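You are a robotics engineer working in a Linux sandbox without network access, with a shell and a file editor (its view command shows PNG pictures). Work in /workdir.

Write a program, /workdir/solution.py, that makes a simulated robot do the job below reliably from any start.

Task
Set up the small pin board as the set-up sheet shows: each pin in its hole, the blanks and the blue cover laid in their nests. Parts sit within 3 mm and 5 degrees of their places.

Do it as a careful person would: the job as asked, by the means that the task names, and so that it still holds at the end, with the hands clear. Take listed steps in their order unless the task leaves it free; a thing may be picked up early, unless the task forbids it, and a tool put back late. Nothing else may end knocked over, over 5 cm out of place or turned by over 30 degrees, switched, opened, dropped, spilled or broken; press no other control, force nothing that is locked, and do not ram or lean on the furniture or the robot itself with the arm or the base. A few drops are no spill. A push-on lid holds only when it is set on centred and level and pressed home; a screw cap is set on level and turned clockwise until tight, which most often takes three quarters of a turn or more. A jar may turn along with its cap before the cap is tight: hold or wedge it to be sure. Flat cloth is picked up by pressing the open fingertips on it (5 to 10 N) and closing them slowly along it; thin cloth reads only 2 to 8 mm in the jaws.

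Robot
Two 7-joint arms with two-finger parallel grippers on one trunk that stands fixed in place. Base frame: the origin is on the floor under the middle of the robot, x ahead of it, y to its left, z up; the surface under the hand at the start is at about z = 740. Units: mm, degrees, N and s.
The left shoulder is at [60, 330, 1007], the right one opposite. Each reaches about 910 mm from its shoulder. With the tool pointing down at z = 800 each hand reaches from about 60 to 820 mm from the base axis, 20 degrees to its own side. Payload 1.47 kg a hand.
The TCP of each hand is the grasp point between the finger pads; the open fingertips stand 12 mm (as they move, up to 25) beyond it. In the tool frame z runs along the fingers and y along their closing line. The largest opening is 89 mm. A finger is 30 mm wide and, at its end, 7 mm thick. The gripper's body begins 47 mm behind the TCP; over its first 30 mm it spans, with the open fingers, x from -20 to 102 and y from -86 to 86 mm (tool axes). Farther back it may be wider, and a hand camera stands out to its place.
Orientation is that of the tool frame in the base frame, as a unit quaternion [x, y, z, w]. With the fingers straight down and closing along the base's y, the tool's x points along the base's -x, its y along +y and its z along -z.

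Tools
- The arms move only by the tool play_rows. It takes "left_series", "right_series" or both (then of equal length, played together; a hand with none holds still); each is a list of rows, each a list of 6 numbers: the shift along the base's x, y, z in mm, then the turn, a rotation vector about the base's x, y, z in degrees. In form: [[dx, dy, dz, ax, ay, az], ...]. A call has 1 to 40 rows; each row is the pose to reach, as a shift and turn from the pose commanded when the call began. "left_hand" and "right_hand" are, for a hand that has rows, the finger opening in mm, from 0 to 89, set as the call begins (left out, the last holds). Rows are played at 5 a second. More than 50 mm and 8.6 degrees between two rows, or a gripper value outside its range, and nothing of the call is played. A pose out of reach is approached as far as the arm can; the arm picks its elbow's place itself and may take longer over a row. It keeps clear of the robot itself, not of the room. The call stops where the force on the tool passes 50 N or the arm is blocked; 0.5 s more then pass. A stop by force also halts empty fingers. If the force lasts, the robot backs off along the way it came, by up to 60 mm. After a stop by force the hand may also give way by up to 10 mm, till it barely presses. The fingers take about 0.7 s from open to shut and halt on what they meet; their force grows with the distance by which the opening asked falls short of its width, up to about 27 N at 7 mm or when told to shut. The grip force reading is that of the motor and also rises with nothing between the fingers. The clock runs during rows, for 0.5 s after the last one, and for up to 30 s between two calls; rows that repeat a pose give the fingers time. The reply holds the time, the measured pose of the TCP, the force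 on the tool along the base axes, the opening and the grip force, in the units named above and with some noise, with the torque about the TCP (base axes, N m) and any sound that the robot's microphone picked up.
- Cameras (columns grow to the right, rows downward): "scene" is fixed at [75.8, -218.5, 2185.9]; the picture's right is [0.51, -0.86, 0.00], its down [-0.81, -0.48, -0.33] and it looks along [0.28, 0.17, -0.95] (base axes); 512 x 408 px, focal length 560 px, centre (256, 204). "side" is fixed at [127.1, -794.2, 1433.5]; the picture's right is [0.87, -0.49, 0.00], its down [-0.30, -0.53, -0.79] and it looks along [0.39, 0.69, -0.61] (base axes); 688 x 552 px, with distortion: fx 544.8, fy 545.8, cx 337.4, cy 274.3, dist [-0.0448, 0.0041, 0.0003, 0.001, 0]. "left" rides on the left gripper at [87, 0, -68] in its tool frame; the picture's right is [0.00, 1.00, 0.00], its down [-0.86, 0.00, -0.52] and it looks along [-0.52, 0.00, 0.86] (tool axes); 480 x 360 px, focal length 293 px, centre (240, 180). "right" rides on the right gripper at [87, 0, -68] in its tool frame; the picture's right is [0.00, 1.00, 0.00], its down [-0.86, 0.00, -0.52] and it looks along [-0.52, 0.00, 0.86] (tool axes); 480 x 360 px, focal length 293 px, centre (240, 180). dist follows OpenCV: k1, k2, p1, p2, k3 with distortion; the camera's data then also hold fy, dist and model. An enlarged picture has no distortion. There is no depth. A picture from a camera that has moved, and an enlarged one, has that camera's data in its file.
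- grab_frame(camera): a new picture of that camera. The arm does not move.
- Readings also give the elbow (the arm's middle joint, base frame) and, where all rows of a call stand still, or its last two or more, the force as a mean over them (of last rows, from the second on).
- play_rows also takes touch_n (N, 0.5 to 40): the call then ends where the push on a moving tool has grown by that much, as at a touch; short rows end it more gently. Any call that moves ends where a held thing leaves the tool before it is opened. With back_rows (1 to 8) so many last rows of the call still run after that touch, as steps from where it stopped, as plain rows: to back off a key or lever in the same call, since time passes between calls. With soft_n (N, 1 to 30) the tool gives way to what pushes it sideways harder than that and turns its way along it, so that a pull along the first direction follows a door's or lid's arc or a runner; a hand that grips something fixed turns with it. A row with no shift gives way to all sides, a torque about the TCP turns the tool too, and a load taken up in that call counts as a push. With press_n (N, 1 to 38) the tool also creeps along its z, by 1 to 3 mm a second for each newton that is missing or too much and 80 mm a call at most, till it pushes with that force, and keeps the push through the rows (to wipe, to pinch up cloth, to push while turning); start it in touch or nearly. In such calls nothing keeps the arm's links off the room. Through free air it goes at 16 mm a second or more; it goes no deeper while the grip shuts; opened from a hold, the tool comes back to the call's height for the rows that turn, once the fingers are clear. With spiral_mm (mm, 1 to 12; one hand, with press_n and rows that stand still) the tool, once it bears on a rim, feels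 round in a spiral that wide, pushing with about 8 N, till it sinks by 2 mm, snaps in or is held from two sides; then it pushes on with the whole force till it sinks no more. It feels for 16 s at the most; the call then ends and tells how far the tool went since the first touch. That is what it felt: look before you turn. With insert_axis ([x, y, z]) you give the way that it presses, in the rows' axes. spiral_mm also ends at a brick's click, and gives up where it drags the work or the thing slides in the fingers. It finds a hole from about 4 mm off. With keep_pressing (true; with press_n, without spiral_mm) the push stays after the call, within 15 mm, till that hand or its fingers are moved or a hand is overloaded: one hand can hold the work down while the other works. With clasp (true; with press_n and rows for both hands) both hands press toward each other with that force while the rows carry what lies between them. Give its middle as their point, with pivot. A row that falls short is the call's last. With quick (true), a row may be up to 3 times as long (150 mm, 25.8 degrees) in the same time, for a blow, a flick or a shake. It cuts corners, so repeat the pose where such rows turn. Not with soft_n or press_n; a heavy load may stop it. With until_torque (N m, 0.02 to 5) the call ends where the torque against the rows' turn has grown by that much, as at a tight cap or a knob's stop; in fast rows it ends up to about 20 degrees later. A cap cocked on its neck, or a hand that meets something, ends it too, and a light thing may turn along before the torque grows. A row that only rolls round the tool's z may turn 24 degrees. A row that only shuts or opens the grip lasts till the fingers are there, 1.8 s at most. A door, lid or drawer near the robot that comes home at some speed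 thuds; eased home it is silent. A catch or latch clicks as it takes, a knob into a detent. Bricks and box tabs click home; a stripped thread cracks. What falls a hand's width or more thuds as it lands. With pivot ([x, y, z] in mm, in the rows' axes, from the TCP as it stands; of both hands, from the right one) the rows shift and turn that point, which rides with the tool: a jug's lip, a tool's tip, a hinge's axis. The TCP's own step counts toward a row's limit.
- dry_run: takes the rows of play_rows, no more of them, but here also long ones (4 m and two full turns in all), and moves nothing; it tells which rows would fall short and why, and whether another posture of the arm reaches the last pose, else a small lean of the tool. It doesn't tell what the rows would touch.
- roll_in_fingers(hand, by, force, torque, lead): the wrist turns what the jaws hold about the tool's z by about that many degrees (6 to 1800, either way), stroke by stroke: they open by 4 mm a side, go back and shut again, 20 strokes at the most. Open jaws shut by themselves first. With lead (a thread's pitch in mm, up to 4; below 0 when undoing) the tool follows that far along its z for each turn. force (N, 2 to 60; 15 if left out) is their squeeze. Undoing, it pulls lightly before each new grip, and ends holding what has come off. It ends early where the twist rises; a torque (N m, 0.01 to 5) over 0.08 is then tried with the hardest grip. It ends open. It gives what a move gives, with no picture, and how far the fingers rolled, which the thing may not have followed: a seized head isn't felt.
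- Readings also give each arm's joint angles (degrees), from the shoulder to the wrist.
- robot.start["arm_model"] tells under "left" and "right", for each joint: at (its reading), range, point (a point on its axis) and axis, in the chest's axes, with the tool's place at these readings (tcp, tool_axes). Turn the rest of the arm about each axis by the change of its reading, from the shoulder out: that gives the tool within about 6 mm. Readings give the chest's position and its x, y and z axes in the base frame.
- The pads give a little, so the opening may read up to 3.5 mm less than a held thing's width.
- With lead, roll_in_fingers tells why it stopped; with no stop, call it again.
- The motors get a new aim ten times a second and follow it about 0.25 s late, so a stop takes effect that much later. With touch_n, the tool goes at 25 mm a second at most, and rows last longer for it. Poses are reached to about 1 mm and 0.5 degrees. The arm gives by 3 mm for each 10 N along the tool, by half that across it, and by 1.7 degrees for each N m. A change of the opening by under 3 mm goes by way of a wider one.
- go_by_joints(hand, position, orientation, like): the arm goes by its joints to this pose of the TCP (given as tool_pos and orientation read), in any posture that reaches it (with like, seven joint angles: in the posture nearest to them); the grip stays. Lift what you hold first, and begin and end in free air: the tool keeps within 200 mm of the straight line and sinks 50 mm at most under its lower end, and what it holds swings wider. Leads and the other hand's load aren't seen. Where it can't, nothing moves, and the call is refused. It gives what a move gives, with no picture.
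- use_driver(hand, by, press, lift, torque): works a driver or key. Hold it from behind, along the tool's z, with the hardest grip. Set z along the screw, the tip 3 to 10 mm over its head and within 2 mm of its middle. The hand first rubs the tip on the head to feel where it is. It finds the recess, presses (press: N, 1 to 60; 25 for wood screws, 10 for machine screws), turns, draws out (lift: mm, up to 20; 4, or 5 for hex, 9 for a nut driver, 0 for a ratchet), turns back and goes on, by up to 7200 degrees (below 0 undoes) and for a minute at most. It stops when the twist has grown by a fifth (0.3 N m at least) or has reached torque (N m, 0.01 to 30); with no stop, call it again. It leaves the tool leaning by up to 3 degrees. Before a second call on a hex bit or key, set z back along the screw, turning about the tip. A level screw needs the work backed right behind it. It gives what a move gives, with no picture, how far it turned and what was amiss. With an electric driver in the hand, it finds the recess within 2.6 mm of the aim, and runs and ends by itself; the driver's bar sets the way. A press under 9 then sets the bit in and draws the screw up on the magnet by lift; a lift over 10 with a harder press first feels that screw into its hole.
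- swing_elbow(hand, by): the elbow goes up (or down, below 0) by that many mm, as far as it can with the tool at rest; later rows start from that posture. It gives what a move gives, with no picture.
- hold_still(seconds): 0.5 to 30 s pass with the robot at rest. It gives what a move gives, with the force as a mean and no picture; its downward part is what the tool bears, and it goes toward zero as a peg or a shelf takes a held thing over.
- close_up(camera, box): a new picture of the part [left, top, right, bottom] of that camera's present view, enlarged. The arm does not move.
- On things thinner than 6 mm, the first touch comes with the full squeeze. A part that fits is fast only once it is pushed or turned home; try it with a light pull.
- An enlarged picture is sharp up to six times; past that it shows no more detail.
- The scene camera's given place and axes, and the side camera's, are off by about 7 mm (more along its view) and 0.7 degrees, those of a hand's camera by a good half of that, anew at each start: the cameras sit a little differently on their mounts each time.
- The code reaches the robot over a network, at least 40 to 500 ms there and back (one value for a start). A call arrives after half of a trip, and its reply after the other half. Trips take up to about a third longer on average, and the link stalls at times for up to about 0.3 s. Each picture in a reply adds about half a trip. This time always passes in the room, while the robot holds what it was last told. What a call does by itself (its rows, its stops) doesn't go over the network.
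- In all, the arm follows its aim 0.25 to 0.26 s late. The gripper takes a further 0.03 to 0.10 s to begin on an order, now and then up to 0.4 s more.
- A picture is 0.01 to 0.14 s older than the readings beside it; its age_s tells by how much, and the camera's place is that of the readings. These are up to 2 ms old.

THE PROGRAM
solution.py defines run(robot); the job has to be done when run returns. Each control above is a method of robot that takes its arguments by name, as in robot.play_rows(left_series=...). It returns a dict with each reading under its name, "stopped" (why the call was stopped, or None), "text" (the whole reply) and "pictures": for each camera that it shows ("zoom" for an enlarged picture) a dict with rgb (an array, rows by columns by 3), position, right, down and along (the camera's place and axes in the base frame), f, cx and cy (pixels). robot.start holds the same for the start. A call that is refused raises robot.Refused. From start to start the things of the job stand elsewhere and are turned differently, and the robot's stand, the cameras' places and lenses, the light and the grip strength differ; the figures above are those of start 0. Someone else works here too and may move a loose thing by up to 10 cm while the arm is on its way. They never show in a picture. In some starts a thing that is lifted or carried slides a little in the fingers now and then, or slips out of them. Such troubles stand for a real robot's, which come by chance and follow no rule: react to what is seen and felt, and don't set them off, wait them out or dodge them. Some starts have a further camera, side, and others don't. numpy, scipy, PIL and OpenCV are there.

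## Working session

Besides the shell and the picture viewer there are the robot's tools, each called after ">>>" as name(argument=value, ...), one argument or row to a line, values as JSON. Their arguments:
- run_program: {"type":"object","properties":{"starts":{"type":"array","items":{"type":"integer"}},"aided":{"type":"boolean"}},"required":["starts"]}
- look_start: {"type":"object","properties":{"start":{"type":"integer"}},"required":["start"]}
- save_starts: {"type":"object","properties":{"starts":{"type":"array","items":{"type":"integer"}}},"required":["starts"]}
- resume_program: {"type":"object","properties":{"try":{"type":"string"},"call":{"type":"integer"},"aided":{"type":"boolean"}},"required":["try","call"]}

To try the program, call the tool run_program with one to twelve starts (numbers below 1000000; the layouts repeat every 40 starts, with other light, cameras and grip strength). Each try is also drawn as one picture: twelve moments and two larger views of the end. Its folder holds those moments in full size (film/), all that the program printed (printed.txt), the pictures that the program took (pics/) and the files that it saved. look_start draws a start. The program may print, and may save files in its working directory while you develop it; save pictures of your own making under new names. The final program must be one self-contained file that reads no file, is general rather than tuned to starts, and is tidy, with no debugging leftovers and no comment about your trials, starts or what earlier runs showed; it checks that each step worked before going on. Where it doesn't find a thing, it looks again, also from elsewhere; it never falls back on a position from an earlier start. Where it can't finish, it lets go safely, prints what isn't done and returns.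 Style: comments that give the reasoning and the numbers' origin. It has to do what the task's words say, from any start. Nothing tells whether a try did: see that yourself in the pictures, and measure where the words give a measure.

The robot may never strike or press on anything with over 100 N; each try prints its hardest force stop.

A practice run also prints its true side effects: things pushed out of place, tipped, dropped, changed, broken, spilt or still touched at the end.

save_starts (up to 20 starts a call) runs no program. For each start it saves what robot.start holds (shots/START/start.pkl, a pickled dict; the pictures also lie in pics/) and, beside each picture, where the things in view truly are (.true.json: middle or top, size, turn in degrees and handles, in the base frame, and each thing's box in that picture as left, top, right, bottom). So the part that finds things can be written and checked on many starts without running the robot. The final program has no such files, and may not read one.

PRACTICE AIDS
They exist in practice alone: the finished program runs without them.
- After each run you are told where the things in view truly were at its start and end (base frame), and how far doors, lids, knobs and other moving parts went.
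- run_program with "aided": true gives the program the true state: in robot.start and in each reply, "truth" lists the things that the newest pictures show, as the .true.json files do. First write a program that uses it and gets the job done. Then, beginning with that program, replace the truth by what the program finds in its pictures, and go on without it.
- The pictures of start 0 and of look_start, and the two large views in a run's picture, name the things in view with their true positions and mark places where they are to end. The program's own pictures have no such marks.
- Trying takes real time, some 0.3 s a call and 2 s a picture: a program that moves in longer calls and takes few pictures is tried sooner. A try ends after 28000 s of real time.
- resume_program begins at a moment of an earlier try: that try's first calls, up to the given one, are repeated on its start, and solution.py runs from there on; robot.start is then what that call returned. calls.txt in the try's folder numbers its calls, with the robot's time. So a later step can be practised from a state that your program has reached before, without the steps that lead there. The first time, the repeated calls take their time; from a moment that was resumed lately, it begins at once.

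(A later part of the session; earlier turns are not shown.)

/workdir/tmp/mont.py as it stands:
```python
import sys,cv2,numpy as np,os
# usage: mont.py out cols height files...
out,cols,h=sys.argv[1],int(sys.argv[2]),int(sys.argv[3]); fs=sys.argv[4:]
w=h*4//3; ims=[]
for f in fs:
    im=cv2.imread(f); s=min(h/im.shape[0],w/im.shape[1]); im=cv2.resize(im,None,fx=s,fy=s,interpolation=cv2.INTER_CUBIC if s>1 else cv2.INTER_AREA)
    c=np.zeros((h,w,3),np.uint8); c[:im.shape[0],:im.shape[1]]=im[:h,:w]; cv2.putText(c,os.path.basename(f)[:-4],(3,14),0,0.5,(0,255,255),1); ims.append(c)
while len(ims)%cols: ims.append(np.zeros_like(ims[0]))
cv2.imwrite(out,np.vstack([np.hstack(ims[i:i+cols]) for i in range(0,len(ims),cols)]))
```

View /workdir/tmp/a.png

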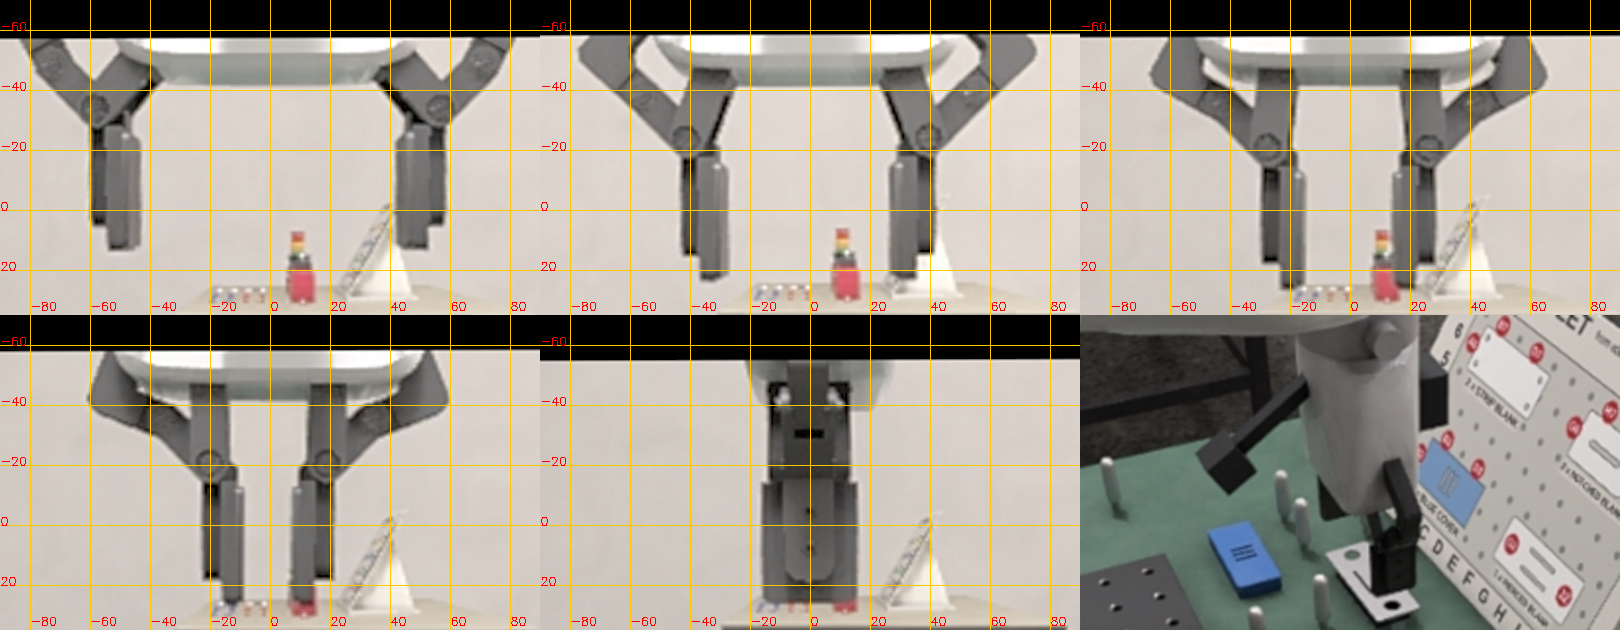

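```bash
cd /workdir; mkdir -p src
cat > src/10_base.py <<'E'
"""Set up the small pin board as its set-up sheet shows.

The board's grid of holes serves as the ruler: it calibrates both hand cameras.
Every part is then found by matching its known outline to the edges in several
pictures, is looked at again just before it is gripped, is measured in the
fingers before it is set down, and is checked where it lies.

Units are mm, degrees and N, in the robot's base frame unless said otherwise.
"""
from dataclasses import dataclass, field, replace
from functools import cached_property
from itertools import product

import cv2
import numpy as np
from scipy.ndimage import maximum_filter
from scipy.optimize import least_squares
from scipy.spatial.transform import Rotation

# ---------------------------------------------------------------------------
# The job
# ---------------------------------------------------------------------------

# Heights and sizes of the bench and its parts, measured on them.
TABLE_Z, BOARD_Z, RACK_Z = 740.0, 758.0, 760.0   # racks: pin block, blank rail and stand
PITCH, COLUMNS, ROWS = 32.0, "ABCDEFGHIJK", 7
BOARD_SIZE = (384.0, 256.0)                      # with the lettered frame
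PIN_LENGTH, PIN_RADIUS = 62.6, 8.0
SPIGOT_LENGTH, SPIGOT_RADIUS = 11.4, 5.0         # the narrow end, which goes in the hole

UP = np.array([0.0, 0.0, 1.0])


class Failed(Exception):
    """A step did not work out; the message says why."""


# ---------------------------------------------------------------------------
# Geometry
# ---------------------------------------------------------------------------

def unit(v):
    return v / np.maximum(np.linalg.norm(v, axis=-1, keepdims=True), 1e-9)


def wrap(angle, period=360.0):
    return (angle + period / 2) % period - period / 2


def bearing(v):
    return float(np.degrees(np.arctan2(v[1], v[0])))


def heading(angle):
    return np.array([np.cos(np.radians(angle)), np.sin(np.radians(angle)), 0.0])


def turn(rotvec):
    return Rotation.from_rotvec(rotvec, degrees=True).as_matrix()


def turn_of(matrix):
    return Rotation.from_matrix(matrix).as_rotvec(degrees=True)


def swing(a, b):
    """Rotation vector of the shortest turn from direction a to direction b."""
    normal = np.cross(a, b)
    return unit(normal) * np.degrees(np.arctan2(np.linalg.norm(normal), a @ b))


@dataclass(frozen=True, eq=False)
class Pose:
    """A frame: its origin p and its axes, the columns of R."""
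    p: np.ndarray
    R: np.ndarray

    @staticmethod
    def flat(x, y, z, yaw=0.0):
        return Pose(np.array([x, y, z], float), turn(UP * yaw))

    def __matmul__(self, other):
        return Pose(self.out(other.p), self.R @ other.R)

    def inverse(self):
        return Pose(-self.p @ self.R, self.R.T)

    def out(self, points):
        return np.asarray(points, float) @ self.R.T + self.p

    def into(self, points):
        return (np.asarray(points, float) - self.p) @ self.R

    def shifted(self, by):
        return Pose(self.p + by, self.R)

    @property
    def axis(self):
        return self.R[:, 2]

    @property
    def yaw(self):
        return bearing(self.R[:, 0])

    @property
    def tilt(self):
        return float(np.linalg.norm(swing(self.axis, UP)))


def pointing_down(yaw, lean=0.0):
    """Tool axes with the camera on the side 'yaw' and the fingers leaning to that side."""
    return turn(UP * yaw) @ np.diag([1.0, -1.0, -1.0]) @ turn([0.0, lean, 0.0])


def hole_on_board(name):
    """A hole such as 'B7' in the board's frame: x from A to K, y from 1 to 7, 0 in the middle."""
    return PITCH * np.array([COLUMNS.index(name[0]) - len(COLUMNS) // 2,
                             int(name[1]) - 1 - ROWS // 2, 0.0])


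HOLES = {f"{c}{r}": hole_on_board(f"{c}{r}") for c in COLUMNS for r in range(1, ROWS + 1)}


def tip_reach(opening):
    """How far the fingertips stand beyond the TCP; they move on an arc (measured by touch)."""
    return float(np.interp(opening, [0, 16, 30, 40, 48, 56, 70, 80, 89],
                           [24.8, 25.3, 24.9, 24.1, 23.1, 21.8, 18.6, 15.5, 12.0]))


def finger_boxes(opening):
    """Pad and backing of both fingers, as (low corner, high corner) in the tool frame."""
    y, z = opening / 2, tip_reach(opening)
    return mirrored([[(-15.5, y, z - 40), (15.5, y + 7, z)],
                     [(-9, y, z - 43), (9, y + 14, z - 7)]])


def mirrored(boxes):
    """The boxes of one finger together with those of the other."""
    boxes = np.array(boxes, float)
    return np.concatenate([boxes, np.sort(boxes * [1, -1, 1], axis=1)])


def corners(box):
    return np.array(list(product(*np.transpose(box))))


E
cat > src/20_view.py <<'E'
# ---------------------------------------------------------------------------
# Pictures
# ---------------------------------------------------------------------------

class View:
    """A hand camera's picture, placed by the tool's pose and the arm's camera mount."""

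    def __init__(self, picture, arm):
        self.rgb, self.f = picture["rgb"], picture["f"]
        # The camera data count from a pixel's corner, arrays from its middle.
        self.centre = np.array([picture["cx"], picture["cy"]]) - 0.5
        self.arm, self.tool, self.opening = arm, arm.pose, arm.opening

    @property
    def camera(self):
        return self.tool @ self.arm.mount

    def project(self, points):
        q = self.camera.into(points)
        return self.f * q[..., :2] / np.maximum(q[..., 2:], 1.0) + self.centre

    def on_level(self, pixels, z):
        camera = self.camera
        rays = np.c_[(pixels - self.centre) / self.f, np.ones(len(pixels))] @ camera.R.T
        return camera.p + rays * (z - camera.p[2]) / np.minimum(rays[:, 2:], -1e-3)

    def pixels_per_mm(self, point):
        return self.f / max(self.camera.into(point)[2], 1.0)

    @cached_property
    def clear(self):
        """1 where the picture shows the room, 0 where the fingers hide it."""
        mask = np.ones(self.rgb.shape[:2], np.float32)
        for low, high in finger_boxes(self.opening):
            box = corners([low - [0.7, 0.7, 25], high + 0.7])
            hull = cv2.convexHull(self.project(self.tool.out(box)).round().astype(np.int32))
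            cv2.fillConvexPoly(mask, hull, 0.0)
        return mask


def sample(image, pixels):
    """Interpolated image values at an array of pixel positions; 0 outside the picture."""
    flat = np.clip(pixels, -9, 9999).astype(np.float32).reshape(-1, 2)
    # remap takes two-dimensional maps with sides under 32768.
    padded = np.pad(flat, ((0, -len(flat) % 256), (0, 0))).reshape(-1, 256, 2)
    values = cv2.remap(image, padded, None, cv2.INTER_LINEAR)
    return values.reshape(-1, *image.shape[2:])[:len(flat)].reshape(pixels.shape[:-1] + image.shape[2:])


E
cat > src/30_board.py <<'E'
# ---------------------------------------------------------------------------
# The board, and the hand cameras' calibration on it
# ---------------------------------------------------------------------------

BORE_Z = BOARD_Z - 0.8      # a hole turns black below its chamfer


def hole_spots(view):
    """Pixel positions of the black spots that have the size of a hole (10 mm) at board height."""
    fine = 3
    grey = cv2.cvtColor(view.rgb, cv2.COLOR_RGB2GRAY)
    # Sheen changes the plate from dark to white, so black is judged against the surroundings.
    around = cv2.resize(cv2.medianBlur(grey, 35), None, fx=fine, fy=fine)
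    grey = cv2.resize(grey, None, fx=fine, fy=fine, interpolation=cv2.INTER_CUBIC)
    _, _, stats, middles = cv2.connectedComponentsWithStats((grey < 0.4 * around).astype(np.uint8))
    pixels = (middles + 0.5) / fine - 0.5
    camera = view.camera
    height = camera.p[2] - BORE_Z
    seen = camera.into(view.on_level(pixels, BORE_Z))
    area = stats[:, cv2.CC_STAT_AREA] * (seen[:, 2] / view.f / fine) ** 2 * seen[:, 2] / height
    steep = np.linalg.norm(seen, axis=1) < 1.45 * height     # within 46 degrees of straight down
    return pixels[(area > 35) & (area < 130) & steep & (sample(view.clear, pixels) > 0.99)]


def find_board(view):
    """The board's pose from one picture of all of it, or None. Row 1 faces the robot."""
    spots = view.on_level(hole_spots(view), BORE_Z)[:, :2]
    if len(spots) < len(HOLES) / 2:
        return None

    def phases(lattice):
        yaw, pitch = lattice
        return np.exp(2j * np.pi * spots @ turn(UP * yaw)[:2, :2] / pitch).sum(axis=0)

    # Before its calibration the camera may misjudge the scale by a few per cent.
    yaw, pitch = max(product(np.arange(-135, -45, 0.5), PITCH * np.arange(0.93, 1.07, 0.005)),
                     key=lambda lattice: np.abs(phases(lattice)).sum())
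    axes, offset = turn(UP * yaw)[:2, :2], np.angle(phases((yaw, pitch))) / (2 * np.pi)
    steps = spots @ axes / pitch - offset
    nodes = np.unique(steps.round()[np.abs(steps - steps.round()).max(axis=1) < 0.12], axis=0)
    inside = (np.abs(nodes[:, None] - nodes) <= [len(COLUMNS) // 2, ROWS // 2]).all(axis=2).sum(axis=1)
    # The window of 11 by 7 holes must fit clearly better than one shifted by a row or column.
    if len(nodes) < len(HOLES) / 2 or np.sort(inside)[-1] < np.sort(inside)[-2] + 3:
        return None
    return Pose.flat(*axes @ (nodes[inside.argmax()] + offset) * pitch, BOARD_Z, yaw)


def calibrate(views, board):
    """Fit the board's pose and the camera mounts to the holes seen; returns the board.

    The mounts are given to some 4 mm only, while a pin needs about 1 mm. Pictures with the hand
    turned different ways tell a mount's error from the board's place.
    """
    arms = list(dict.fromkeys(view.arm for view in views))
    bores = np.array(list(HOLES.values())) + UP * (BORE_Z - BOARD_Z)
    spots = [hole_spots(view) for view in views]

    def apply(x):
        for arm, error in zip(arms, x[3:].reshape(-1, 6)):
            arm.mount = arm.given_mount @ Pose(error[:3], turn(error[3:]))
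        return Pose.flat(x[0], x[1], BOARD_Z, x[2])

    def misfit(x, pairs):
        places = apply(x).out(bores)
        return np.concatenate([(view.project(places[index]) - pixels).ravel()
                               for view, index, pixels in pairs] + [0.05 * x[3:]])

    x = np.r_[board.p[:2], board.yaw, np.zeros(6 * len(arms))]
    for gate in (13.0, 5.0, 2.0):       # mm between a spot and its hole; half a pitch is 16
        places, pairs = apply(x).out(bores), []
        for view, pixels in zip(views, spots):
            gaps = np.linalg.norm(view.on_level(pixels, BORE_Z)[:, None] - places, axis=2)
            near = gaps.min(axis=1) < gate
            pairs.append((view, gaps.argmin(axis=1)[near], pixels[near]))
        fit = least_squares(misfit, x, args=(pairs,), loss="soft_l1", f_scale=0.4)
        x = fit.x
    if len(fit.fun) < 4 * len(HOLES) or np.median(np.abs(fit.fun)) > 0.6:
        raise Failed("the holes seen do not fit the board")
    return apply(x)


E
cat > src/60_arm.py <<'E'
# ---------------------------------------------------------------------------
# Arms
# ---------------------------------------------------------------------------

class Arm:
    """One arm: its readings, its camera and its moves, all in absolute poses."""

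    ROW_MM, ROW_DEGREES, MAX_ROWS = 40.0, 7.5, 36       # under play_rows' 50 mm, 8.6 degrees, 40

    def __init__(self, robot, name, readings):
        self.robot, self.name, self.readings = robot, name, readings
        self.side = 1 if name == "left" else -1
        self.shoulder = np.add(readings["chest position"], readings["arm_model"][name]["point"][0])
        picture = readings["pictures"][name]
        axes = np.column_stack([picture["right"], picture["down"], picture["along"]])
        self.given_mount = self.pose.inverse() @ Pose(picture["position"], turn(turn_of(axes)))
        self.mount = self.given_mount

    def reading(self, key):
        return self.readings[f"{self.name}_{key}"]

    @property
    def pose(self):
        return Pose(np.array(self.reading("tool_pos"), float),
                    Rotation.from_quat(self.reading("orientation")).as_matrix())

    @property
    def opening(self):
        return self.reading("opening")

    def look(self, points=None):
        """A picture; with points, one enlarged to take just them in."""
        if points is None:
            return View(self.robot.grab_frame(camera=self.name)["pictures"][self.name], self)
        whole = View(self.robot.start["pictures"][self.name], self)
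        size = np.array(whole.rgb.shape[1::-1])
        pixels = np.clip(whole.project(points), 0, size)
        half = size / 2 * np.clip((np.ptp(pixels, axis=0) / size).max(), 1 / 4, 1)
        middle = np.clip((pixels.min(axis=0) + pixels.max(axis=0)) / 2, half, size - half)
        box = np.r_[middle - half, middle + half].round().astype(int).tolist()
        return View(self.robot.close_up(camera=self.name, box=box)["pictures"]["zoom"], self)

    def wrist_angles(self, pose):
        """A pose's lean (a rotation vector) and its yaw, counted the way the last joint can go.

        That joint is in mid-range with the camera facing away from the shoulder, and ends 175
        degrees to either side.
        """
        lean = swing(-UP, pose.axis)
        outward = bearing(pose.p - self.shoulder)
        return lean, outward + wrap(bearing(turn(-lean) @ pose.R[:, 0]) - outward)

    def path(self, start, goals, pace=1.0):
        """Poses one row apart on straight lines through the goals."""
        poses = []
        for a, b in zip([start] + goals, goals):
            (lean_a, yaw_a), (lean_b, yaw_b) = self.wrist_angles(a), self.wrist_angles(b)

            def between(t):
                return Pose(a.p + t * (b.p - a.p), turn(lean_a + t * (lean_b - lean_a))
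                            @ pointing_down(yaw_a + t * (yaw_b - yaw_a)))

            rate = max(np.linalg.norm(turn_of(between(t + 0.1).R @ between(t).R.T)) / 0.1
                       for t in (0.0, 0.45, 0.9))
            rows = max(np.linalg.norm(b.p - a.p) / self.ROW_MM, rate / self.ROW_DEGREES) / pace
            poses += [between(t) for t in np.linspace(0, 1, int(rows) + 2)[1:]]
        return poses

    def series(self, poses):
        # Rows count from the measured pose, so each call also takes out the last one's error.
        now = self.pose
        return {f"{self.name}_series":
                [np.r_[pose.p - now.p, turn_of(pose.R @ now.R.T)].tolist() for pose in poses]}

    def play(self, poses, opening=None, **options):
        """One play_rows call; returns why it was stopped, or None."""
        if opening is not None:
            options[f"{self.name}_hand"] = float(opening)
        reply = self.robot.play_rows(**self.series(poses), **options)
        self.readings.update(reply)
        return reply["stopped"]

    def move(self, *goals, pace=1.0, opening=None):
        """Go through free air; a stop on the way is a failure."""
        poses = self.path(self.pose, list(goals), pace) + [goals[-1]]
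        for first in range(0, len(poses), self.MAX_ROWS):
            stopped = self.play(poses[first:first + self.MAX_ROWS], opening)
            if stopped:
                raise Failed(stopped)
            opening = None


E
cat > build.sh <<'E'
#!/bin/bash
cd /workdir; cat src/*.py "$@" > solution.py; python3 -m py_compile solution.py
E
chmod +x build.sh
cat > tmp/exp_survey.py <<'E'
import pickle
def dump(v,name):
    pickle.dump(dict(rgb=v.rgb,f=v.f,cx=v.centre[0]+.5,cy=v.centre[1]+.5,arm=v.arm.name,p=v.tool.p,R=v.tool.R,opening=v.opening,gm=(v.arm.given_mount.p,v.arm.given_mount.R),m=(v.arm.mount.p,v.arm.mount.R),truth=v.arm.readings.get('truth')),open(name+'.pkl','wb'))
    return v
def show(a,tag=''):
    print(tag,a.readings['time_s'],a.reading('tool_pos'),a.reading('joint angles'),a.opening,a.reading('grasp_force'),a.reading('wrist_force'),(a.readings['stopped'] or '')[:90])
def park(a): return Pose(np.array([380,a.side*520,1040.]),pointing_down(a.side*20))
def survey(robot):
    rd=dict(robot.start); L,Rt=Arm(robot,'left',rd),Arm(robot,'right',rd)
    for a in (L,Rt):
        p=Pose(np.array([450,a.side*400,1060.]),pointing_down(0))
        rd.update(robot.go_by_joints(hand=a.name,position=p.p.tolist(),orientation=Rotation.from_matrix(p.R).as_quat().tolist(),like=[10,-15,0,117,0,78,10])); show(a)
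    views=[]
    def shot(a,p,yaw,lean):
        a.move(Pose(np.array(p,float),pointing_down(yaw,lean))); show(a); views.append(dump(a.look(),f'v{len(views):02d}'))
    shot(Rt,[420,-420,1020],0,18); shot(Rt,[560,-400,1020],0,36); shot(Rt,[580,-100,1020],0,36); shot(Rt,[460,-80,1070],0,24)
    board=find_board(views[-1]) or find_board(views[-2]); print('board',board.p,board.yaw)
    for a in (Rt,L):
        for yaw in (-45,45,135) if a is Rt else (135,45,-45):
            yaw=-a.side*yaw
            shot(a,board.p+[-20,a.side*70,140]+10*heading(yaw),yaw,5)
        if a is Rt: a.move(park(a))
    shot(L,[580,150,1020],0,36); shot(L,[420,130,1020],0,18); shot(L,[420,380,1020],0,18); shot(L,[560,400,1020],0,36)
    for a in (Rt,L):
        b=calibrate([v for v in views if v.arm is a],board); print(a.name,b.p.round(2),round(b.yaw,2),a.mount.p.round(2))
    board=calibrate(views,board); print('both',board.p.round(2),round(board.yaw,2),Rt.mount.p.round(2),L.mount.p.round(2))
    return L,Rt,board,views
def run(robot):
    survey(robot)
E
cat > tmp/exp2.py <<'E'
def run(robot):
    L,Rt,board,views=survey(robot)
    def truth(i):
        t=robot.grab_frame(camera='scene')['truth'][i]; print('  truth',t['centre'],t['yaw'],t['tilt']); return t
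    def grip(a,op,n=5): a.play([a.pose]*n,op); show(a,'grip')
    def touch(a,pose,f=4,step=2):
        a.play(a.path(a.pose,[pose],step/40),touch_n=f); show(a,'touch')
    def fine(a,pose,n=3):
        for i in range(n):
            print('  err',(a.pose.p-pose.p).round(1),turn_of(a.pose.R@pose.R.T).round(2)); a.move(pose)
        print('  err',(a.pose.p-pose.p).round(1),turn_of(a.pose.R@pose.R.T).round(2))
    T=robot.start['truth']; a=L
    for i,h,off in ((3,'A6',0),(2,'B7',1.2),(7,'D7',2.5)):
        g=Pose(np.r_[T[i]['centre'][:2],802.6],pointing_down(-90))
        a.move(g.shifted(UP*100),g.shifted(UP*45),opening=36); fine(a,g.shifted(UP*45)); dump(a.look(),f'pre{i}')
        a.move(g,pace=.3); show(a,'down'); grip(a,0); truth(i)
        p=Pose(board.out(HOLES[h])+UP*51.2+[0,off,0],g.R)
        a.move(g.shifted(UP*90),p.shifted(UP*85),p.shifted(UP*22)); fine(a,p.shifted(UP*17),2); truth(i)
        dump(a.look(a.pose.out(corners([(-15,-15,-10),(15,15,75)]))),f'held{i}')
        print('aim',p.p.round(1)); touch(a,p.shifted(-UP*3),6)
        if a.pose.p[2]>p.p[2]+3:
            a.play([a.pose]*5,press_n=10,spiral_mm=4); show(a,'spiral'); print(a.readings['text'][-400:],a.readings['stopped'])
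        grip(a,30); truth(i)
        if i==3:
            grip(a,0); a.move(a.pose.shifted(UP*20),pace=.2); show(a,'pulled'); truth(i); touch(a,p.shifted(-UP*3),6); grip(a,30)
        a.move(p.shifted(UP*60)); dump(a.look(),f'post{i}'); truth(i)
    a.move(a.pose.shifted(UP*60),park(a)); a=Rt
    for i in (11,12):
        g=Pose(np.r_[T[i]['centre'][:2],760+23.1],pointing_down(T[i]['yaw']+180))
        a.move(g.shifted(UP*120),g.shifted(UP*70),opening=58); dump(a.look(),f'pre{i}')
        a.move(g.shifted(UP*6)); fine(a,g.shifted(UP*5),1); touch(a,g.shifted(-UP*5),3,1)
        z=a.pose.p[2]+tip_reach(47)-tip_reach(58)+.2; g=Pose(np.r_[g.p[:2],z],g.R); a.move(g); show(a,'up'); grip(a,0); print(a.reading('mean force'))
        p=Pose(board.out(HOLES['A7']+[68.5,-32.5,23.3]),pointing_down(board.yaw+180))
        a.move(g.shifted(UP*75),pace=.4); show(a,'lifted'); truth(i); dump(a.look(),f'lift{i}')
        a.move(p.shifted(UP*75),pace=.7); fine(a,p.shifted(UP*62),1); truth(i); dump(a.look(),f'held{i}')
        print('aim',p.p.round(1)); touch(a,p.shifted(-UP*3),4); grip(a,58); a.move(p.shifted(UP*70)); truth(i); dump(a.look(),f'post{i}')
E
./build.sh tmp/exp_survey.py tmp/exp2.py
```

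```text
(no output)
```

>>> run_program(
  starts=[0],
  aided=true,
)

```text
start 0: the program crashed; ended at 158 s after 84 calls; force stops 0; side effects: none; picture: runs/006_start0/film.png
truly, at the start (base frame, mm): nest pin middle [271.0, 190.0, 771.0], turned -67.0 degrees; nest pin middle [335.0, 78.0, 771.0], turned 125.0 degrees; nest pin middle [509.0, 329.0, 771.0], turned -116.0 degrees; nest pin middle [478.0, 410.0, 771.0], turned -98.0 degrees; nest pin middle [394.0, 146.0, 767.0], turned 12.0 degrees; nest pin middle [295.0, 70.0, 771.0], turned 46.0 degrees; nest pin middle [317.0, 397.0, 748.0], turned 0.0 degrees; nest pin middle [601.0, 394.0, 771.0], turned 75.0 degrees; nest pin middle [606.0, 200.0, 771.0], turned -119.0 degrees; nest pin middle [268.0, 242.0, 771.0], turned -102.0 degrees; nest pin middle [634.0, -7.0, 771.0], turned -42.0 degrees; strip blank middle [389.0, -435.0, 761.0], turned -72.0 degrees; strip blank middle [542.0, -387.0, 761.0], turned -72.0 degrees; notched blank middle [465.0, -411.0, 761.0], turned -72.0 degrees; notched blank middle [618.0, -362.0, 761.0], turned -72.0 degrees; pierced blank middle [572.0, 291.0, 761.0], turned -89.0 degrees
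truly, at the end (base frame, mm): nest pin middle [271.0, 190.0, 771.0], turned -67.0 degrees; nest pin middle [335.0, 78.0, 771.0], turned 125.0 degrees; nest pin middle [571.0, 78.0, 778.0], turned -115.0 degrees; nest pin middle [539.0, 110.0, 778.0], turned -98.0 degrees; nest pin middle [394.0, 146.0, 767.0], turned 12.0 degrees; nest pin middle [295.0, 70.0, 771.0], turned 46.0 degrees; nest pin middle [317.0, 397.0, 748.0], turned 0.0 degrees; nest pin middle [601.0, 394.0, 772.0], turned 78.0 degrees; nest pin middle [606.0, 200.0, 771.0], turned -119.0 degrees; nest pin middle [268.0, 242.0, 771.0], turned -102.0 degrees; nest pin middle [634.0, -7.0, 771.0], turned -42.0 degrees; strip blank middle [389.0, -435.0, 761.0], turned -72.0 degrees; strip blank middle [542.0, -387.0, 761.0], turned -72.0 degrees; notched blank middle [465.0, -411.0, 761.0], turned -72.0 degrees; notched blank middle [618.0, -362.0, 761.0], turned -72.0 degrees; pierced blank middle [572.0, 291.0, 761.0], turned -89.0 degrees
 -98.0 0
grip 99.5 [538.4, 108.4, 807.9] [151.1, -42.2, -118.7, 111.7, -46.7, 55.1, -34.4] 16.0 26.6 [0.7, 0.0, 0.9] 
pulled 101.3 [538.5, 107.3, 827.9] [149.7, -40.7, -116.3, 111.2, -44.8, 57.2, -35.4] 16.0 26.5 [0.2, -0.4, 0.2] 
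  truth [539.0, 109.0, 798.0] -98.0 0
touch 105.2 [539.5, 109.3, 807.7] [150.1, -42.9, -117.9, 111.7, -46.8, 55.0, -35.0] 16.0 26.6 [-0.2, -3.5, 1.5] 
grip 107.8 [539.5, 109.3, 807.8] [150.0, -42.9, -117.9, 111.7, -46.8, 55.0, -35.0] 29.5 0.0 [-0.1, -0.2, 0.3] 
  truth [539.0, 110.0, 778.0] -98.0 0
  err [4.2 0.2 1.3] [-0.    0.16  0.32]
  err [-0.9 -0.5  0.4] [-0.    0.16 -0.16]
  err [-0.3 -0.1 -0.6] [ 0.08 -0.08  0.16]
  err [-0.3 -0.1 -0.6] [ 0.08 -0.08  0.16]
down 120.7 [508.5, 329.1, 803.3] [110.1, -35.7, -108.0, 129.6, -47.5, 49.0, -56.5] 35.4 0.0 [0.1, -0.2, 0.6] 
grip 123.2 [508.5, 329.3, 803.5] [110.0, -35.7, -108.0, 129.6, -47.5, 49.0, -56.5] 16.2 27.6 [0.9, 0.2, 0.5] 
  truth [509.0, 329.0, 772.0] -116.0 1
  err [ 0.5 -0.2  4.4] [-0.16 -0.    0.16]
  err [-1.   0.4 -0.2] [-0.16 -0.    0.16]
  err [-0.3  0.1 -0.4] [-0.16 -0.   -0.32]
  truth [571.0, 78.0, 794.0] -116.0 0
aim [571.3  79.  809.2]
touch 134.9 [571.5, 79.1, 809.5] [159.1, -48.0, -121.6, 100.2, -46.8, 60.0, -35.2] 16.2 27.2 [-2.7, 0.5, 3.0] 
grip 137.6 [571.4, 79.1, 809.5] [159.0, -47.8, -121.6, 100.5, -46.9, 59.8, -35.0] 29.6 0.1 [-0.8, 0.0, -0.5] 
  truth [571.0, 78.0, 778.0] -115.0 0
  truth [571.0, 78.0, 778.0] -115.0 0
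  err [-0.1  0.2 -0.7] [ 0.  0. -0.]
  err [-0.1  0.2 -0.4] [ 0.  0. -0.]
  err [-0.3  0.3  0.5] [ 0.  0. -0.]
  err [-1.2 -0.2 -0.6] [ 0.08 -0.08 -0.  ]
down 151.5 [600.0, 393.1, 803.0] [121.4, -46.2, -118.9, 107.4, -48.7, 57.3, -65.7] 35.9 0.0 [0.8, 0.0, 0.0] 
grip 153.9 [600.1, 393.2, 803.2] [121.4, -46.2, -118.9, 107.4, -48.7, 57.3, -65.7] 16.0 26.5 [0.0, 0.4, 0.0] 
  truth [600.0, 394.0, 772.0] 75.0 1
Traceback (most recent call last):
  File "solution.py", line 415, in run
    a.move(g.shifted(UP*90),p.shifted(UP*85),p.shifted(UP*22)); fine(a,p.shifted(UP*17),2); truth(i)
    ~~~~~~^^^^^^^^^^^^^^^^^^^^^^^^^^^^^^^^^^^^^^^^^^^^^^^^^^^^
  File "solution.py", line 365, in move
    raise Failed(stopped)
<run_path>.Failed: stopped in row 9 (left hand): the held thing left the tool; the commanded pose is now the measured one
```

```bash
cd /workdir; R=runs/006_start0; head -36 $R/printed.txt | cut -c1-150; cat > tmp/pk2png.py <<'E'
import sys,pickle,cv2
for f in sys.argv[1:]: cv2.imwrite(f[:-4]+'.png',pickle.load(open(f,'rb'))['rgb'][:,:,::-1])
E
python3 tmp/pk2png.py $R/*.pkl; python3 tmp/mont.py tmp/a.png 5 300 $R/v*.png $R/{pre,held,post}{3,2}.png
```

```text
 4.0 [450.5, 399.8, 1059.8] [7.5, -16.8, -15.2, 118.2, -4.3, 78.0, -6.1] 88.9 0.1 [0.2, 0.4, -0.8] 
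 7.8 [449.5, -400.7, 1059.8] [7.0, -16.6, -14.9, 118.1, -4.2, 78.2, -6.5] 88.8 0.0 [-0.2, -0.7, -0.6] 
 9.6 [421.8, -418.7, 1020.6] [3.4, -36.2, -16.7, 144.7, -7.9, 52.5, -7.9] 88.8 0.1 [0.1, 0.4, -0.7] 
 12.4 [559.4, -400.5, 1017.7] [11.0, -16.4, -19.7, 139.9, 0.0, 20.0, -9.7] 88.8 0.1 [0.2, -0.1, 0.3] 
 15.9 [578.6, -100.2, 1020.6] [8.2, -2.1, 18.6, 123.0, -30.7, 29.8, 50.0] 88.8 0.0 [-0.3, 1.0, -0.5] 
 18.7 [460.6, -78.2, 1069.7] [15.4, -17.2, 20.0, 123.9, -9.8, 52.9, 40.1] 88.8 0.1 [0.2, 0.0, 0.2] 
board [473.03233973 -49.88302647 758.        ] -90.5
 22.2 [459.2, -128.5, 900.1] [8.6, -0.3, 20.1, 129.3, -6.1, 50.0, 77.5] 88.8 0.2 [0.6, -1.0, -0.1] 
 26.6 [461.7, -113.4, 898.0] [9.1, -0.7, 18.6, 131.1, 2.5, 44.8, -19.0] 88.8 0.0 [1.9, 0.0, 0.2] 
 30.9 [445.9, -112.2, 898.2] [9.2, 0.9, 18.2, 127.7, 5.6, 53.1, -110.9] 88.8 0.0 [-0.3, -0.4, 0.4] 
 42.1 [446.4, 13.2, 895.7] [35.0, 10.4, 2.6, 116.3, 5.5, 53.8, -100.8] 88.9 0.1 [0.3, 0.2, 0.4] 
 46.7 [460.1, 12.9, 900.1] [41.3, 8.6, -3.2, 119.3, 1.4, 47.2, -7.8] 88.9 0.1 [0.4, 0.0, 0.7] 
 51.4 [459.6, 27.9, 898.9] [52.3, 10.0, -13.9, 117.1, -3.2, 52.6, 85.6] 88.9 0.0 [-0.3, -1.0, -0.3] 
 55.1 [579.3, 149.7, 1021.8] [42.9, -6.3, -21.0, 127.5, -32.9, 28.0, 46.3] 88.9 0.0 [0.8, -1.1, -0.7] 
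 58.1 [418.8, 129.9, 1018.0] [50.6, -25.4, -14.9, 136.9, -20.7, 54.4, 46.6] 88.9 0.0 [-0.1, 0.0, 0.0] 
 61.4 [420.4, 378.1, 1020.4] [37.2, -47.0, -36.6, 144.3, -32.3, 60.7, 18.6] 88.9 0.0 [0.3, -0.3, 0.5] 
 64.2 [561.9, 401.7, 1018.3] [48.3, -26.1, -56.1, 137.2, -36.4, 25.4, 16.8] 88.9 0.0 [0.1, 0.3, -0.4] 
right [475.42 -50.26 758.  ] -90.06 [ 82.29  -1.11 -56.91]
left [475.31 -50.2  758.  ] -89.95 [ 86.25  -0.57 -68.52]
both [475.3  -50.24 758.  ] -90.0 [ 82.33  -1.09 -56.88] [ 86.19  -0.59 -68.6 ]
  err [-2.3 -0.2  1.5] [-0.08  0.24 -0.  ]
  err [ 0.9 -0.7  0.4] [ 0.16 -0.16 -0.  ]
  err [ 0.6 -0.7 -0.5] [ 0.24 -0.08 -0.  ]
  err [-0.4  0.5  0.4] [-0.08  0.24 -0.  ]
down 76.5 [478.6, 410.2, 801.5] [92.3, -37.8, -102.5, 134.0, -51.2, 49.7, -64.5] 35.6 0.1 [-0.1, 0.1, -1.0] 
grip 79.0 [478.6, 410.3, 801.7] [92.2, -37.8, -102.4, 134.0, -51.2, 49.7, -64.5] 15.9 26.9 [0.0, 0.4, 0.5] 
  truth [479.0, 410.0, 772.0] -98.0 0
  err [-1.3  1.8  5.5] [-0.    0.16 -0.  ]
  err [ 0.1 -0.2  0. ] [-0.    0.16 -0.  ]
  err [ 0.4 -0.4 -0.2] [ 0.16 -0.32 -0.  ]
  truth [540.0, 110.0, 796.0] -98.0 1
aim [539.3 109.8 809.2]
touch 90.0 [539.8, 108.7, 819.4] [150.5, -41.0, -117.8, 111.3, -45.0, 56.1, -35.4] 15.9 26.7 [0.1, 0.0, 0.0] stopped in row 6 (left hand): the force o
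spiral 94.2 [538.3, 108.3, 807.9] [151.1, -42.2, -118.7, 111.7, -46.7, 55.1, -34.4] 15.9 26.6 [0.4, 0.5, 1.1] stopped in row 5 (left hand): it sank an
, 75.0, -10.6]
right_elbow: [15.6, -304.3, 1298.9]
```

View /workdir/tmp/a.png

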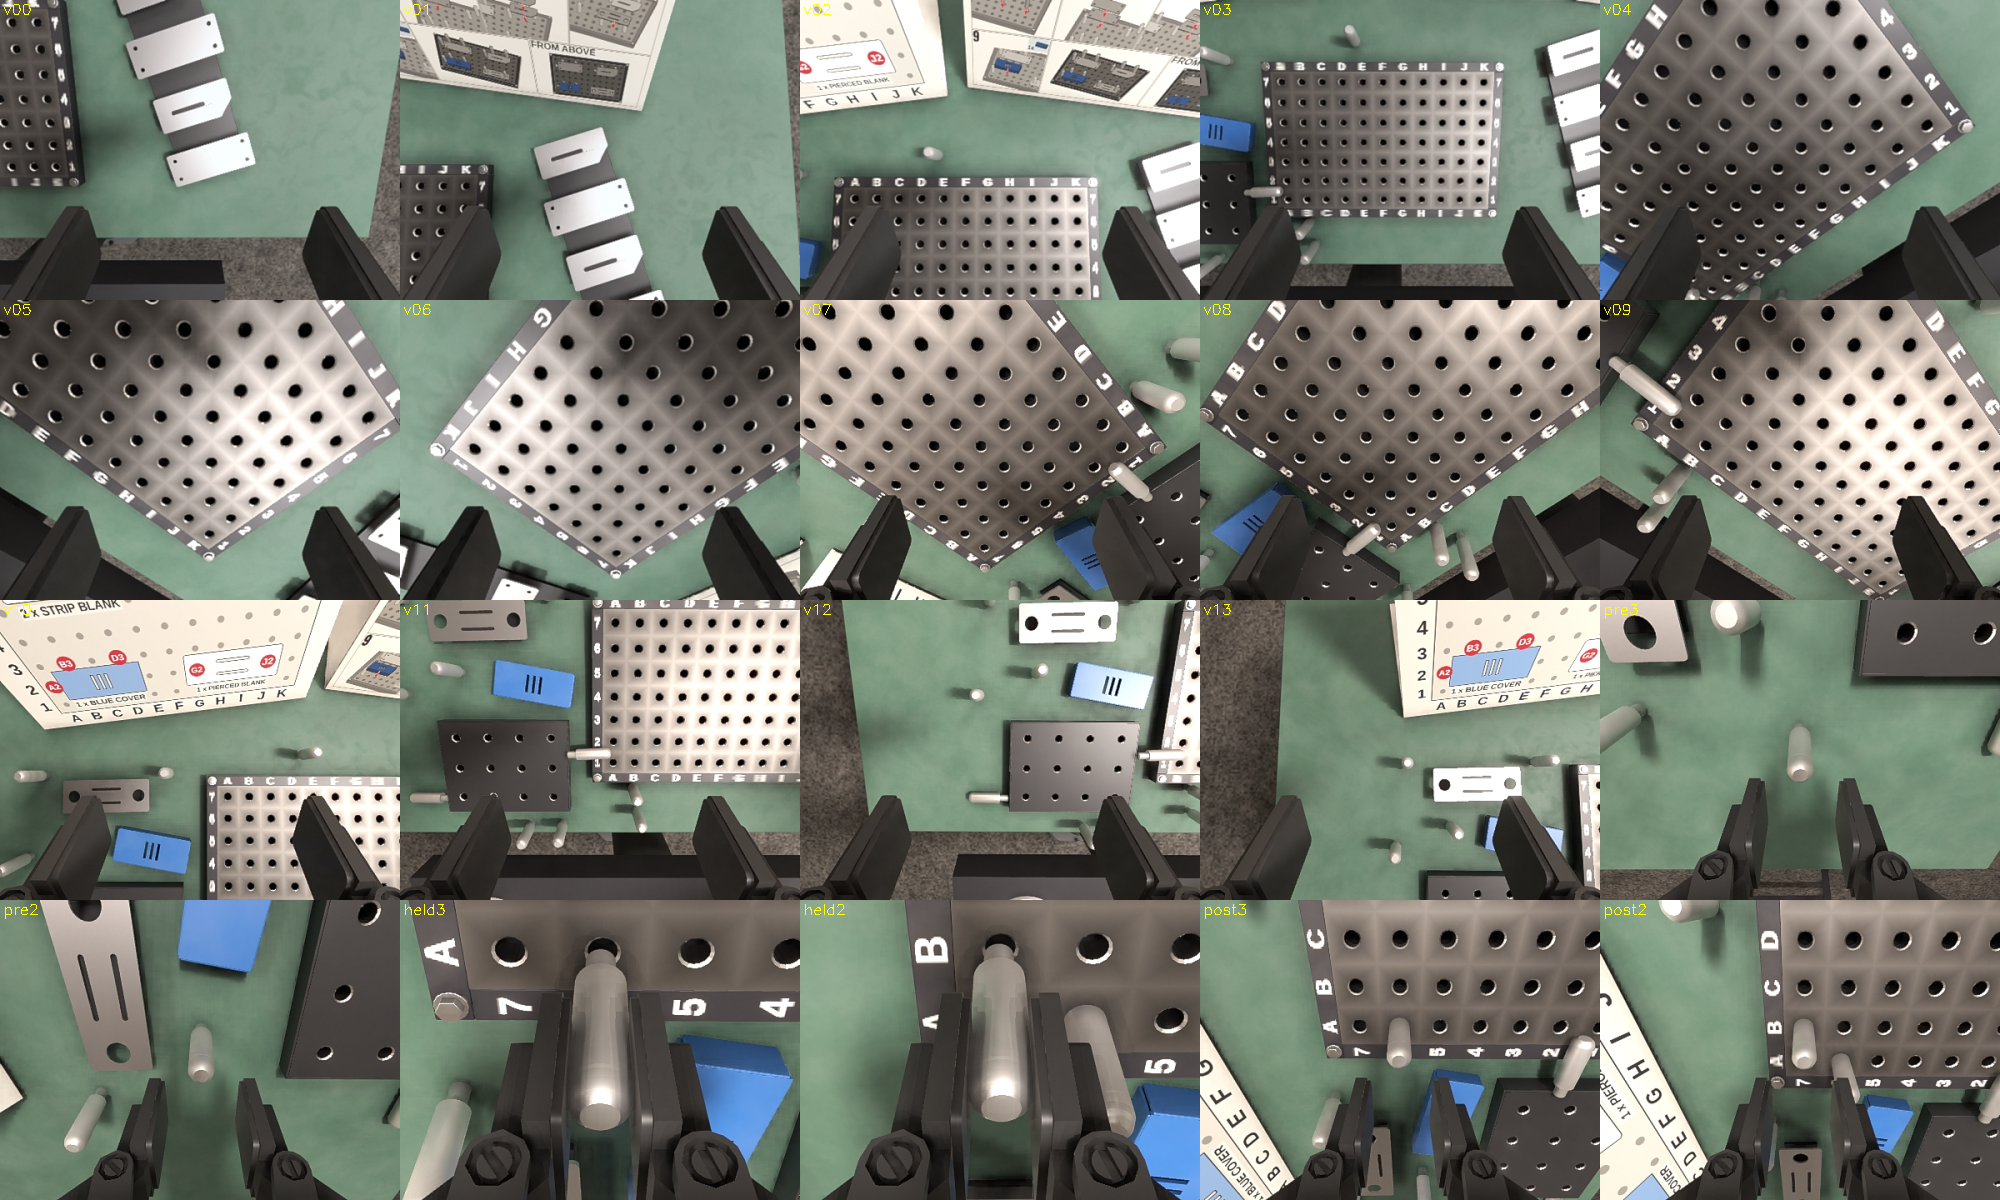

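```bash
cd /workdir
cat > tmp/exp3.py <<'E'
def run(robot):
    rd=dict(robot.start); L,Rt=Arm(robot,'left',rd),Arm(robot,'right',rd)
    for a in (L,Rt):
        p=Pose(np.array([450,a.side*400,1060.]),pointing_down(0))
        rd.update(robot.go_by_joints(hand=a.name,position=p.p.tolist(),orientation=Rotation.from_matrix(p.R).as_quat().tolist(),like=[-10,-15,0,117,0,78,-10])); show(a)
    board=Pose.flat(475.3,-50.24,758,-90)
    a=L
    def test(name,rows,n=8,**k):
        E=[]
        for i in range(n):
            p0=a.pose.p; r=[[0,0,(-1)**i*z,0,0,0] for z in rows]
            rd.update(robot.play_rows(left_series=r,**k)); E.append(a.pose.p-p0-r[-1][:3])
        print(name,np.sqrt(np.mean(np.square(E),0)).round(2),np.array(E)[:,0].round(1),np.array(E)[:,2].round(1))
    test('hold',[0,0,0]); test('0.3',[.3,.3]); test('1',[1,1]); test('5',[5,5]); test('5 in 5',[1,2,3,4,5,5]); test('20',[20,20]); test('20 in 10',list(range(2,21,2))+[20]); test('45',[45,45]); test('45 touch',[15,30,45,45],touch_n=5);test('135',[45,90,135,135]); test('135 slow',list(range(15,136,15))+[135])
    def truth(i):
        t=robot.grab_frame(camera='scene')['truth'][i]; print('  truth',t['centre'],t['yaw'],t['tilt']); return t
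    def grip(a,op,n=5): a.play([a.pose]*n,op); show(a,'grip')
    def touch(a,pose,f=4,step=2):
        a.play(a.path(a.pose,[pose],step/40),touch_n=f); show(a,'touch')
    T=robot.start['truth']; a=Rt
    for i in (11,12,13):
      try:
        g=Pose(np.r_[T[i]['centre'][:2],760+23.1],pointing_down(T[i]['yaw']+180))
        a.move(g.shifted(UP*120),g.shifted(UP*70),opening=58); dump(a.look(),f'pre{i}')
        a.move(g.shifted(UP*6)); touch(a,g.shifted(-UP*5),3,1)
        z=a.pose.p[2]+tip_reach(47)-tip_reach(58)+(.2 if i<13 else -.6); g=Pose(np.r_[g.p[:2],z],g.R); a.move(g); show(a,'up'); grip(a,0); print(a.reading('mean force'))
        p=Pose(board.out(HOLES['A7']+[68.5,-32.5,23.3] if i<13 else HOLES['G7']+[60.5,-32.5,23.3]),pointing_down(board.yaw+180))
        a.move(g.shifted(UP*75),pace=.4); show(a,'lifted'); truth(i); dump(a.look(),f'lift{i}')
        a.move(p.shifted(UP*75),pace=.7); a.move(p.shifted(UP*62)); truth(i); dump(a.look(),f'held{i}')
        print('aim',p.p.round(1)); touch(a,p.shifted(-UP*3),4,4); grip(a,58); a.move(p.shifted(UP*70)); truth(i); dump(a.look(),f'post{i}')
      except Failed as e: print(e); truth(i); a.move(a.pose.shifted(UP*40))
E
./build.sh tmp/exp_survey.py tmp/exp3.py
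```

```text
(no output)
```

>>> run_program(
  starts=[0],
  aided=true,
)

```text
start 0: the program ran to its end; ended at 287 s after 144 calls; force stops 0; side effects: none; picture: runs/007_start0/film.png
truly, at the start (base frame, mm): nest pin middle [271.0, 190.0, 771.0], turned -67.0 degrees; nest pin middle [335.0, 78.0, 771.0], turned 125.0 degrees; nest pin middle [509.0, 329.0, 771.0], turned -116.0 degrees; nest pin middle [478.0, 410.0, 771.0], turned -98.0 degrees; nest pin middle [394.0, 146.0, 767.0], turned 12.0 degrees; nest pin middle [295.0, 70.0, 771.0], turned 46.0 degrees; nest pin middle [317.0, 397.0, 748.0], turned 0.0 degrees; nest pin middle [601.0, 394.0, 771.0], turned 75.0 degrees; nest pin middle [606.0, 200.0, 771.0], turned -119.0 degrees; nest pin middle [268.0, 242.0, 771.0], turned -102.0 degrees; nest pin middle [634.0, -7.0, 771.0], turned -42.0 degrees; strip blank middle [389.0, -435.0, 761.0], turned -72.0 degrees; strip blank middle [542.0, -387.0, 761.0], turned -72.0 degrees; notched blank middle [465.0, -411.0, 761.0], turned -72.0 degrees; notched blank middle [618.0, -362.0, 761.0], turned -72.0 degrees; pierced blank middle [572.0, 291.0, 761.0], turned -89.0 degrees
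truly, at the end (base frame, mm): nest pin middle [271.0, 190.0, 771.0], turned -67.0 degrees; nest pin middle [335.0, 78.0, 771.0], turned 125.0 degrees; nest pin middle [509.0, 329.0, 771.0], turned -116.0 degrees; nest pin middle [478.0, 410.0, 771.0], turned -98.0 degrees; nest pin middle [394.0, 146.0, 767.0], turned 12.0 degrees; nest pin middle [295.0, 70.0, 771.0], turned 46.0 degrees; nest pin middle [317.0, 397.0, 748.0], turned 0.0 degrees; nest pin middle [601.0, 394.0, 771.0], turned 75.0 degrees; nest pin middle [606.0, 200.0, 771.0], turned -119.0 degrees; nest pin middle [268.0, 242.0, 771.0], turned -102.0 degrees; nest pin middle [634.0, -7.0, 771.0], turned -42.0 degrees; strip blank middle [540.0, 41.0, 761.0], turned -90.0 degrees; strip blank middle [540.0, 42.0, 763.0], turned -90.0 degrees; notched blank middle [540.0, -148.0, 761.0], turned -90.0 degrees; notched blank middle [618.0, -362.0, 761.0], turned -72.0 degrees; pierced blank middle [572.0, 291.0, 761.0], turned -89.0 degrees
, -0.3, 26.5, -126.1] 57.9 0.1 [-0.4, 0.2, -0.1] 
grip 197.3 [388.1, -435.2, 781.4] [7.3, -1.0, -25.3, 154.5, -0.3, 26.6, -126.2] 47.5 26.8 [0.5, -0.9, -0.3] 
[-0.17, -0.01, 0.01]
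lifted 199.6 [390.0, -434.1, 856.1] [5.2, -14.7, -23.2, 151.1, -8.5, 42.8, -118.8] 47.5 26.5 [0.0, -0.1, -0.6] 
  truth [390.0, -435.0, 836.0] -72.0 1
  truth [538.0, 40.0, 823.0] -90.0 1
aim [538.8  41.3 781.3]
touch 213.4 [539.4, 41.7, 783.4] [34.2, 38.8, 4.3, 93.5, -3.7, 47.7, -49.9] 47.5 26.5 [-0.9, 0.7, -0.5] stopped in row 17 (right hand): the force on the tool changed by as much as was asked; the
grip 215.7 [539.4, 41.8, 783.4] [34.2, 38.8, 4.3, 93.5, -3.7, 47.7, -49.9] 57.6 0.1 [-0.2, 0.6, 0.3] 
  truth [539.0, 41.0, 761.0] -90.0 0
touch 228.9 [540.3, -389.5, 776.2] [-0.1, 20.6, -7.0, 125.5, 4.6, 34.1, -118.3] 57.6 0.0 [-0.2, -0.4, -0.4] 
up 230.3 [541.4, -386.5, 778.5] [0.5, 20.3, -7.1, 125.6, 3.9, 33.9, -117.8] 57.6 0.0 [-0.1, 0.9, 0.1] 
grip 232.6 [541.4, -386.6, 778.6] [0.5, 20.2, -7.1, 125.6, 3.9, 33.9, -117.8] 47.5 27.3 [0.3, 0.0, -0.2] 
[0.19, 0.07, 0.14]
lifted 234.8 [543.6, -387.7, 852.8] [0.5, 12.0, -7.5, 122.4, 2.0, 45.8, -116.1] 47.5 26.7 [-0.2, 0.2, -1.7] 
  truth [544.0, -388.0, 831.0] -72.0 1
  truth [538.0, 41.0, 822.0] -91.0 1
aim [538.8  41.3 781.3]
touch 248.1 [539.8, 42.2, 784.7] [34.3, 38.9, 4.2, 93.0, -3.4, 48.3, -50.2] 47.5 26.5 [-0.1, -0.9, 0.3] stopped in row 17 (right hand): the force on the tool changed by as much as was asked; the
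grip 250.3 [538.9, 41.6, 784.8] [34.3, 38.7, 4.2, 93.3, -3.5, 48.2, -50.2] 57.7 0.0 [0.7, 0.0, 0.8] 
  truth [540.0, 42.0, 763.0] -90.0 0
touch 263.0 [465.7, -411.2, 779.5] [1.1, 10.1, -12.0, 140.9, 4.4, 29.1, -122.6] 57.7 0.1 [0.1, -0.1, 0.4] 
up 264.4 [465.3, -410.3, 780.6] [1.1, 9.7, -12.0, 141.0, 4.3, 29.2, -122.4] 57.7 0.0 [0.8, -0.1, -0.3] 
grip 266.6 [465.2, -410.6, 780.5] [1.3, 9.9, -12.1, 140.8, 3.7, 29.6, -121.9] 48.1 26.8 [0.2, 0.2, 0.3] 
[-0.05, -0.13, 0.11]
lifted 268.9 [465.1, -410.2, 856.3] [1.3, -1.0, -12.6, 138.0, -0.1, 43.1, -119.3] 48.1 26.8 [0.7, -0.1, -0.3] 
  truth [465.0, -411.0, 837.0] -71.0 0
  truth [539.0, -149.0, 823.0] -90.0 2
aim [ 538.8 -142.7  781.3]
touch 281.1 [540.7, -142.1, 783.4] [22.1, 24.3, -0.8, 117.8, 0.6, 37.9, -68.7] 47.6 26.1 [-0.5, 1.3, -0.5] stopped in row 17 (right hand): the force on the tool changed by as much as was asked; the
grip 283.3 [541.4, -143.1, 783.3] [22.0, 24.3, -0.8, 117.7, 0.6, 38.0, -68.9] 57.6 0.2 [0.9, 0.8, -0.1] 
  truth [540.0, -148.0, 761.0] -90.0 0
```

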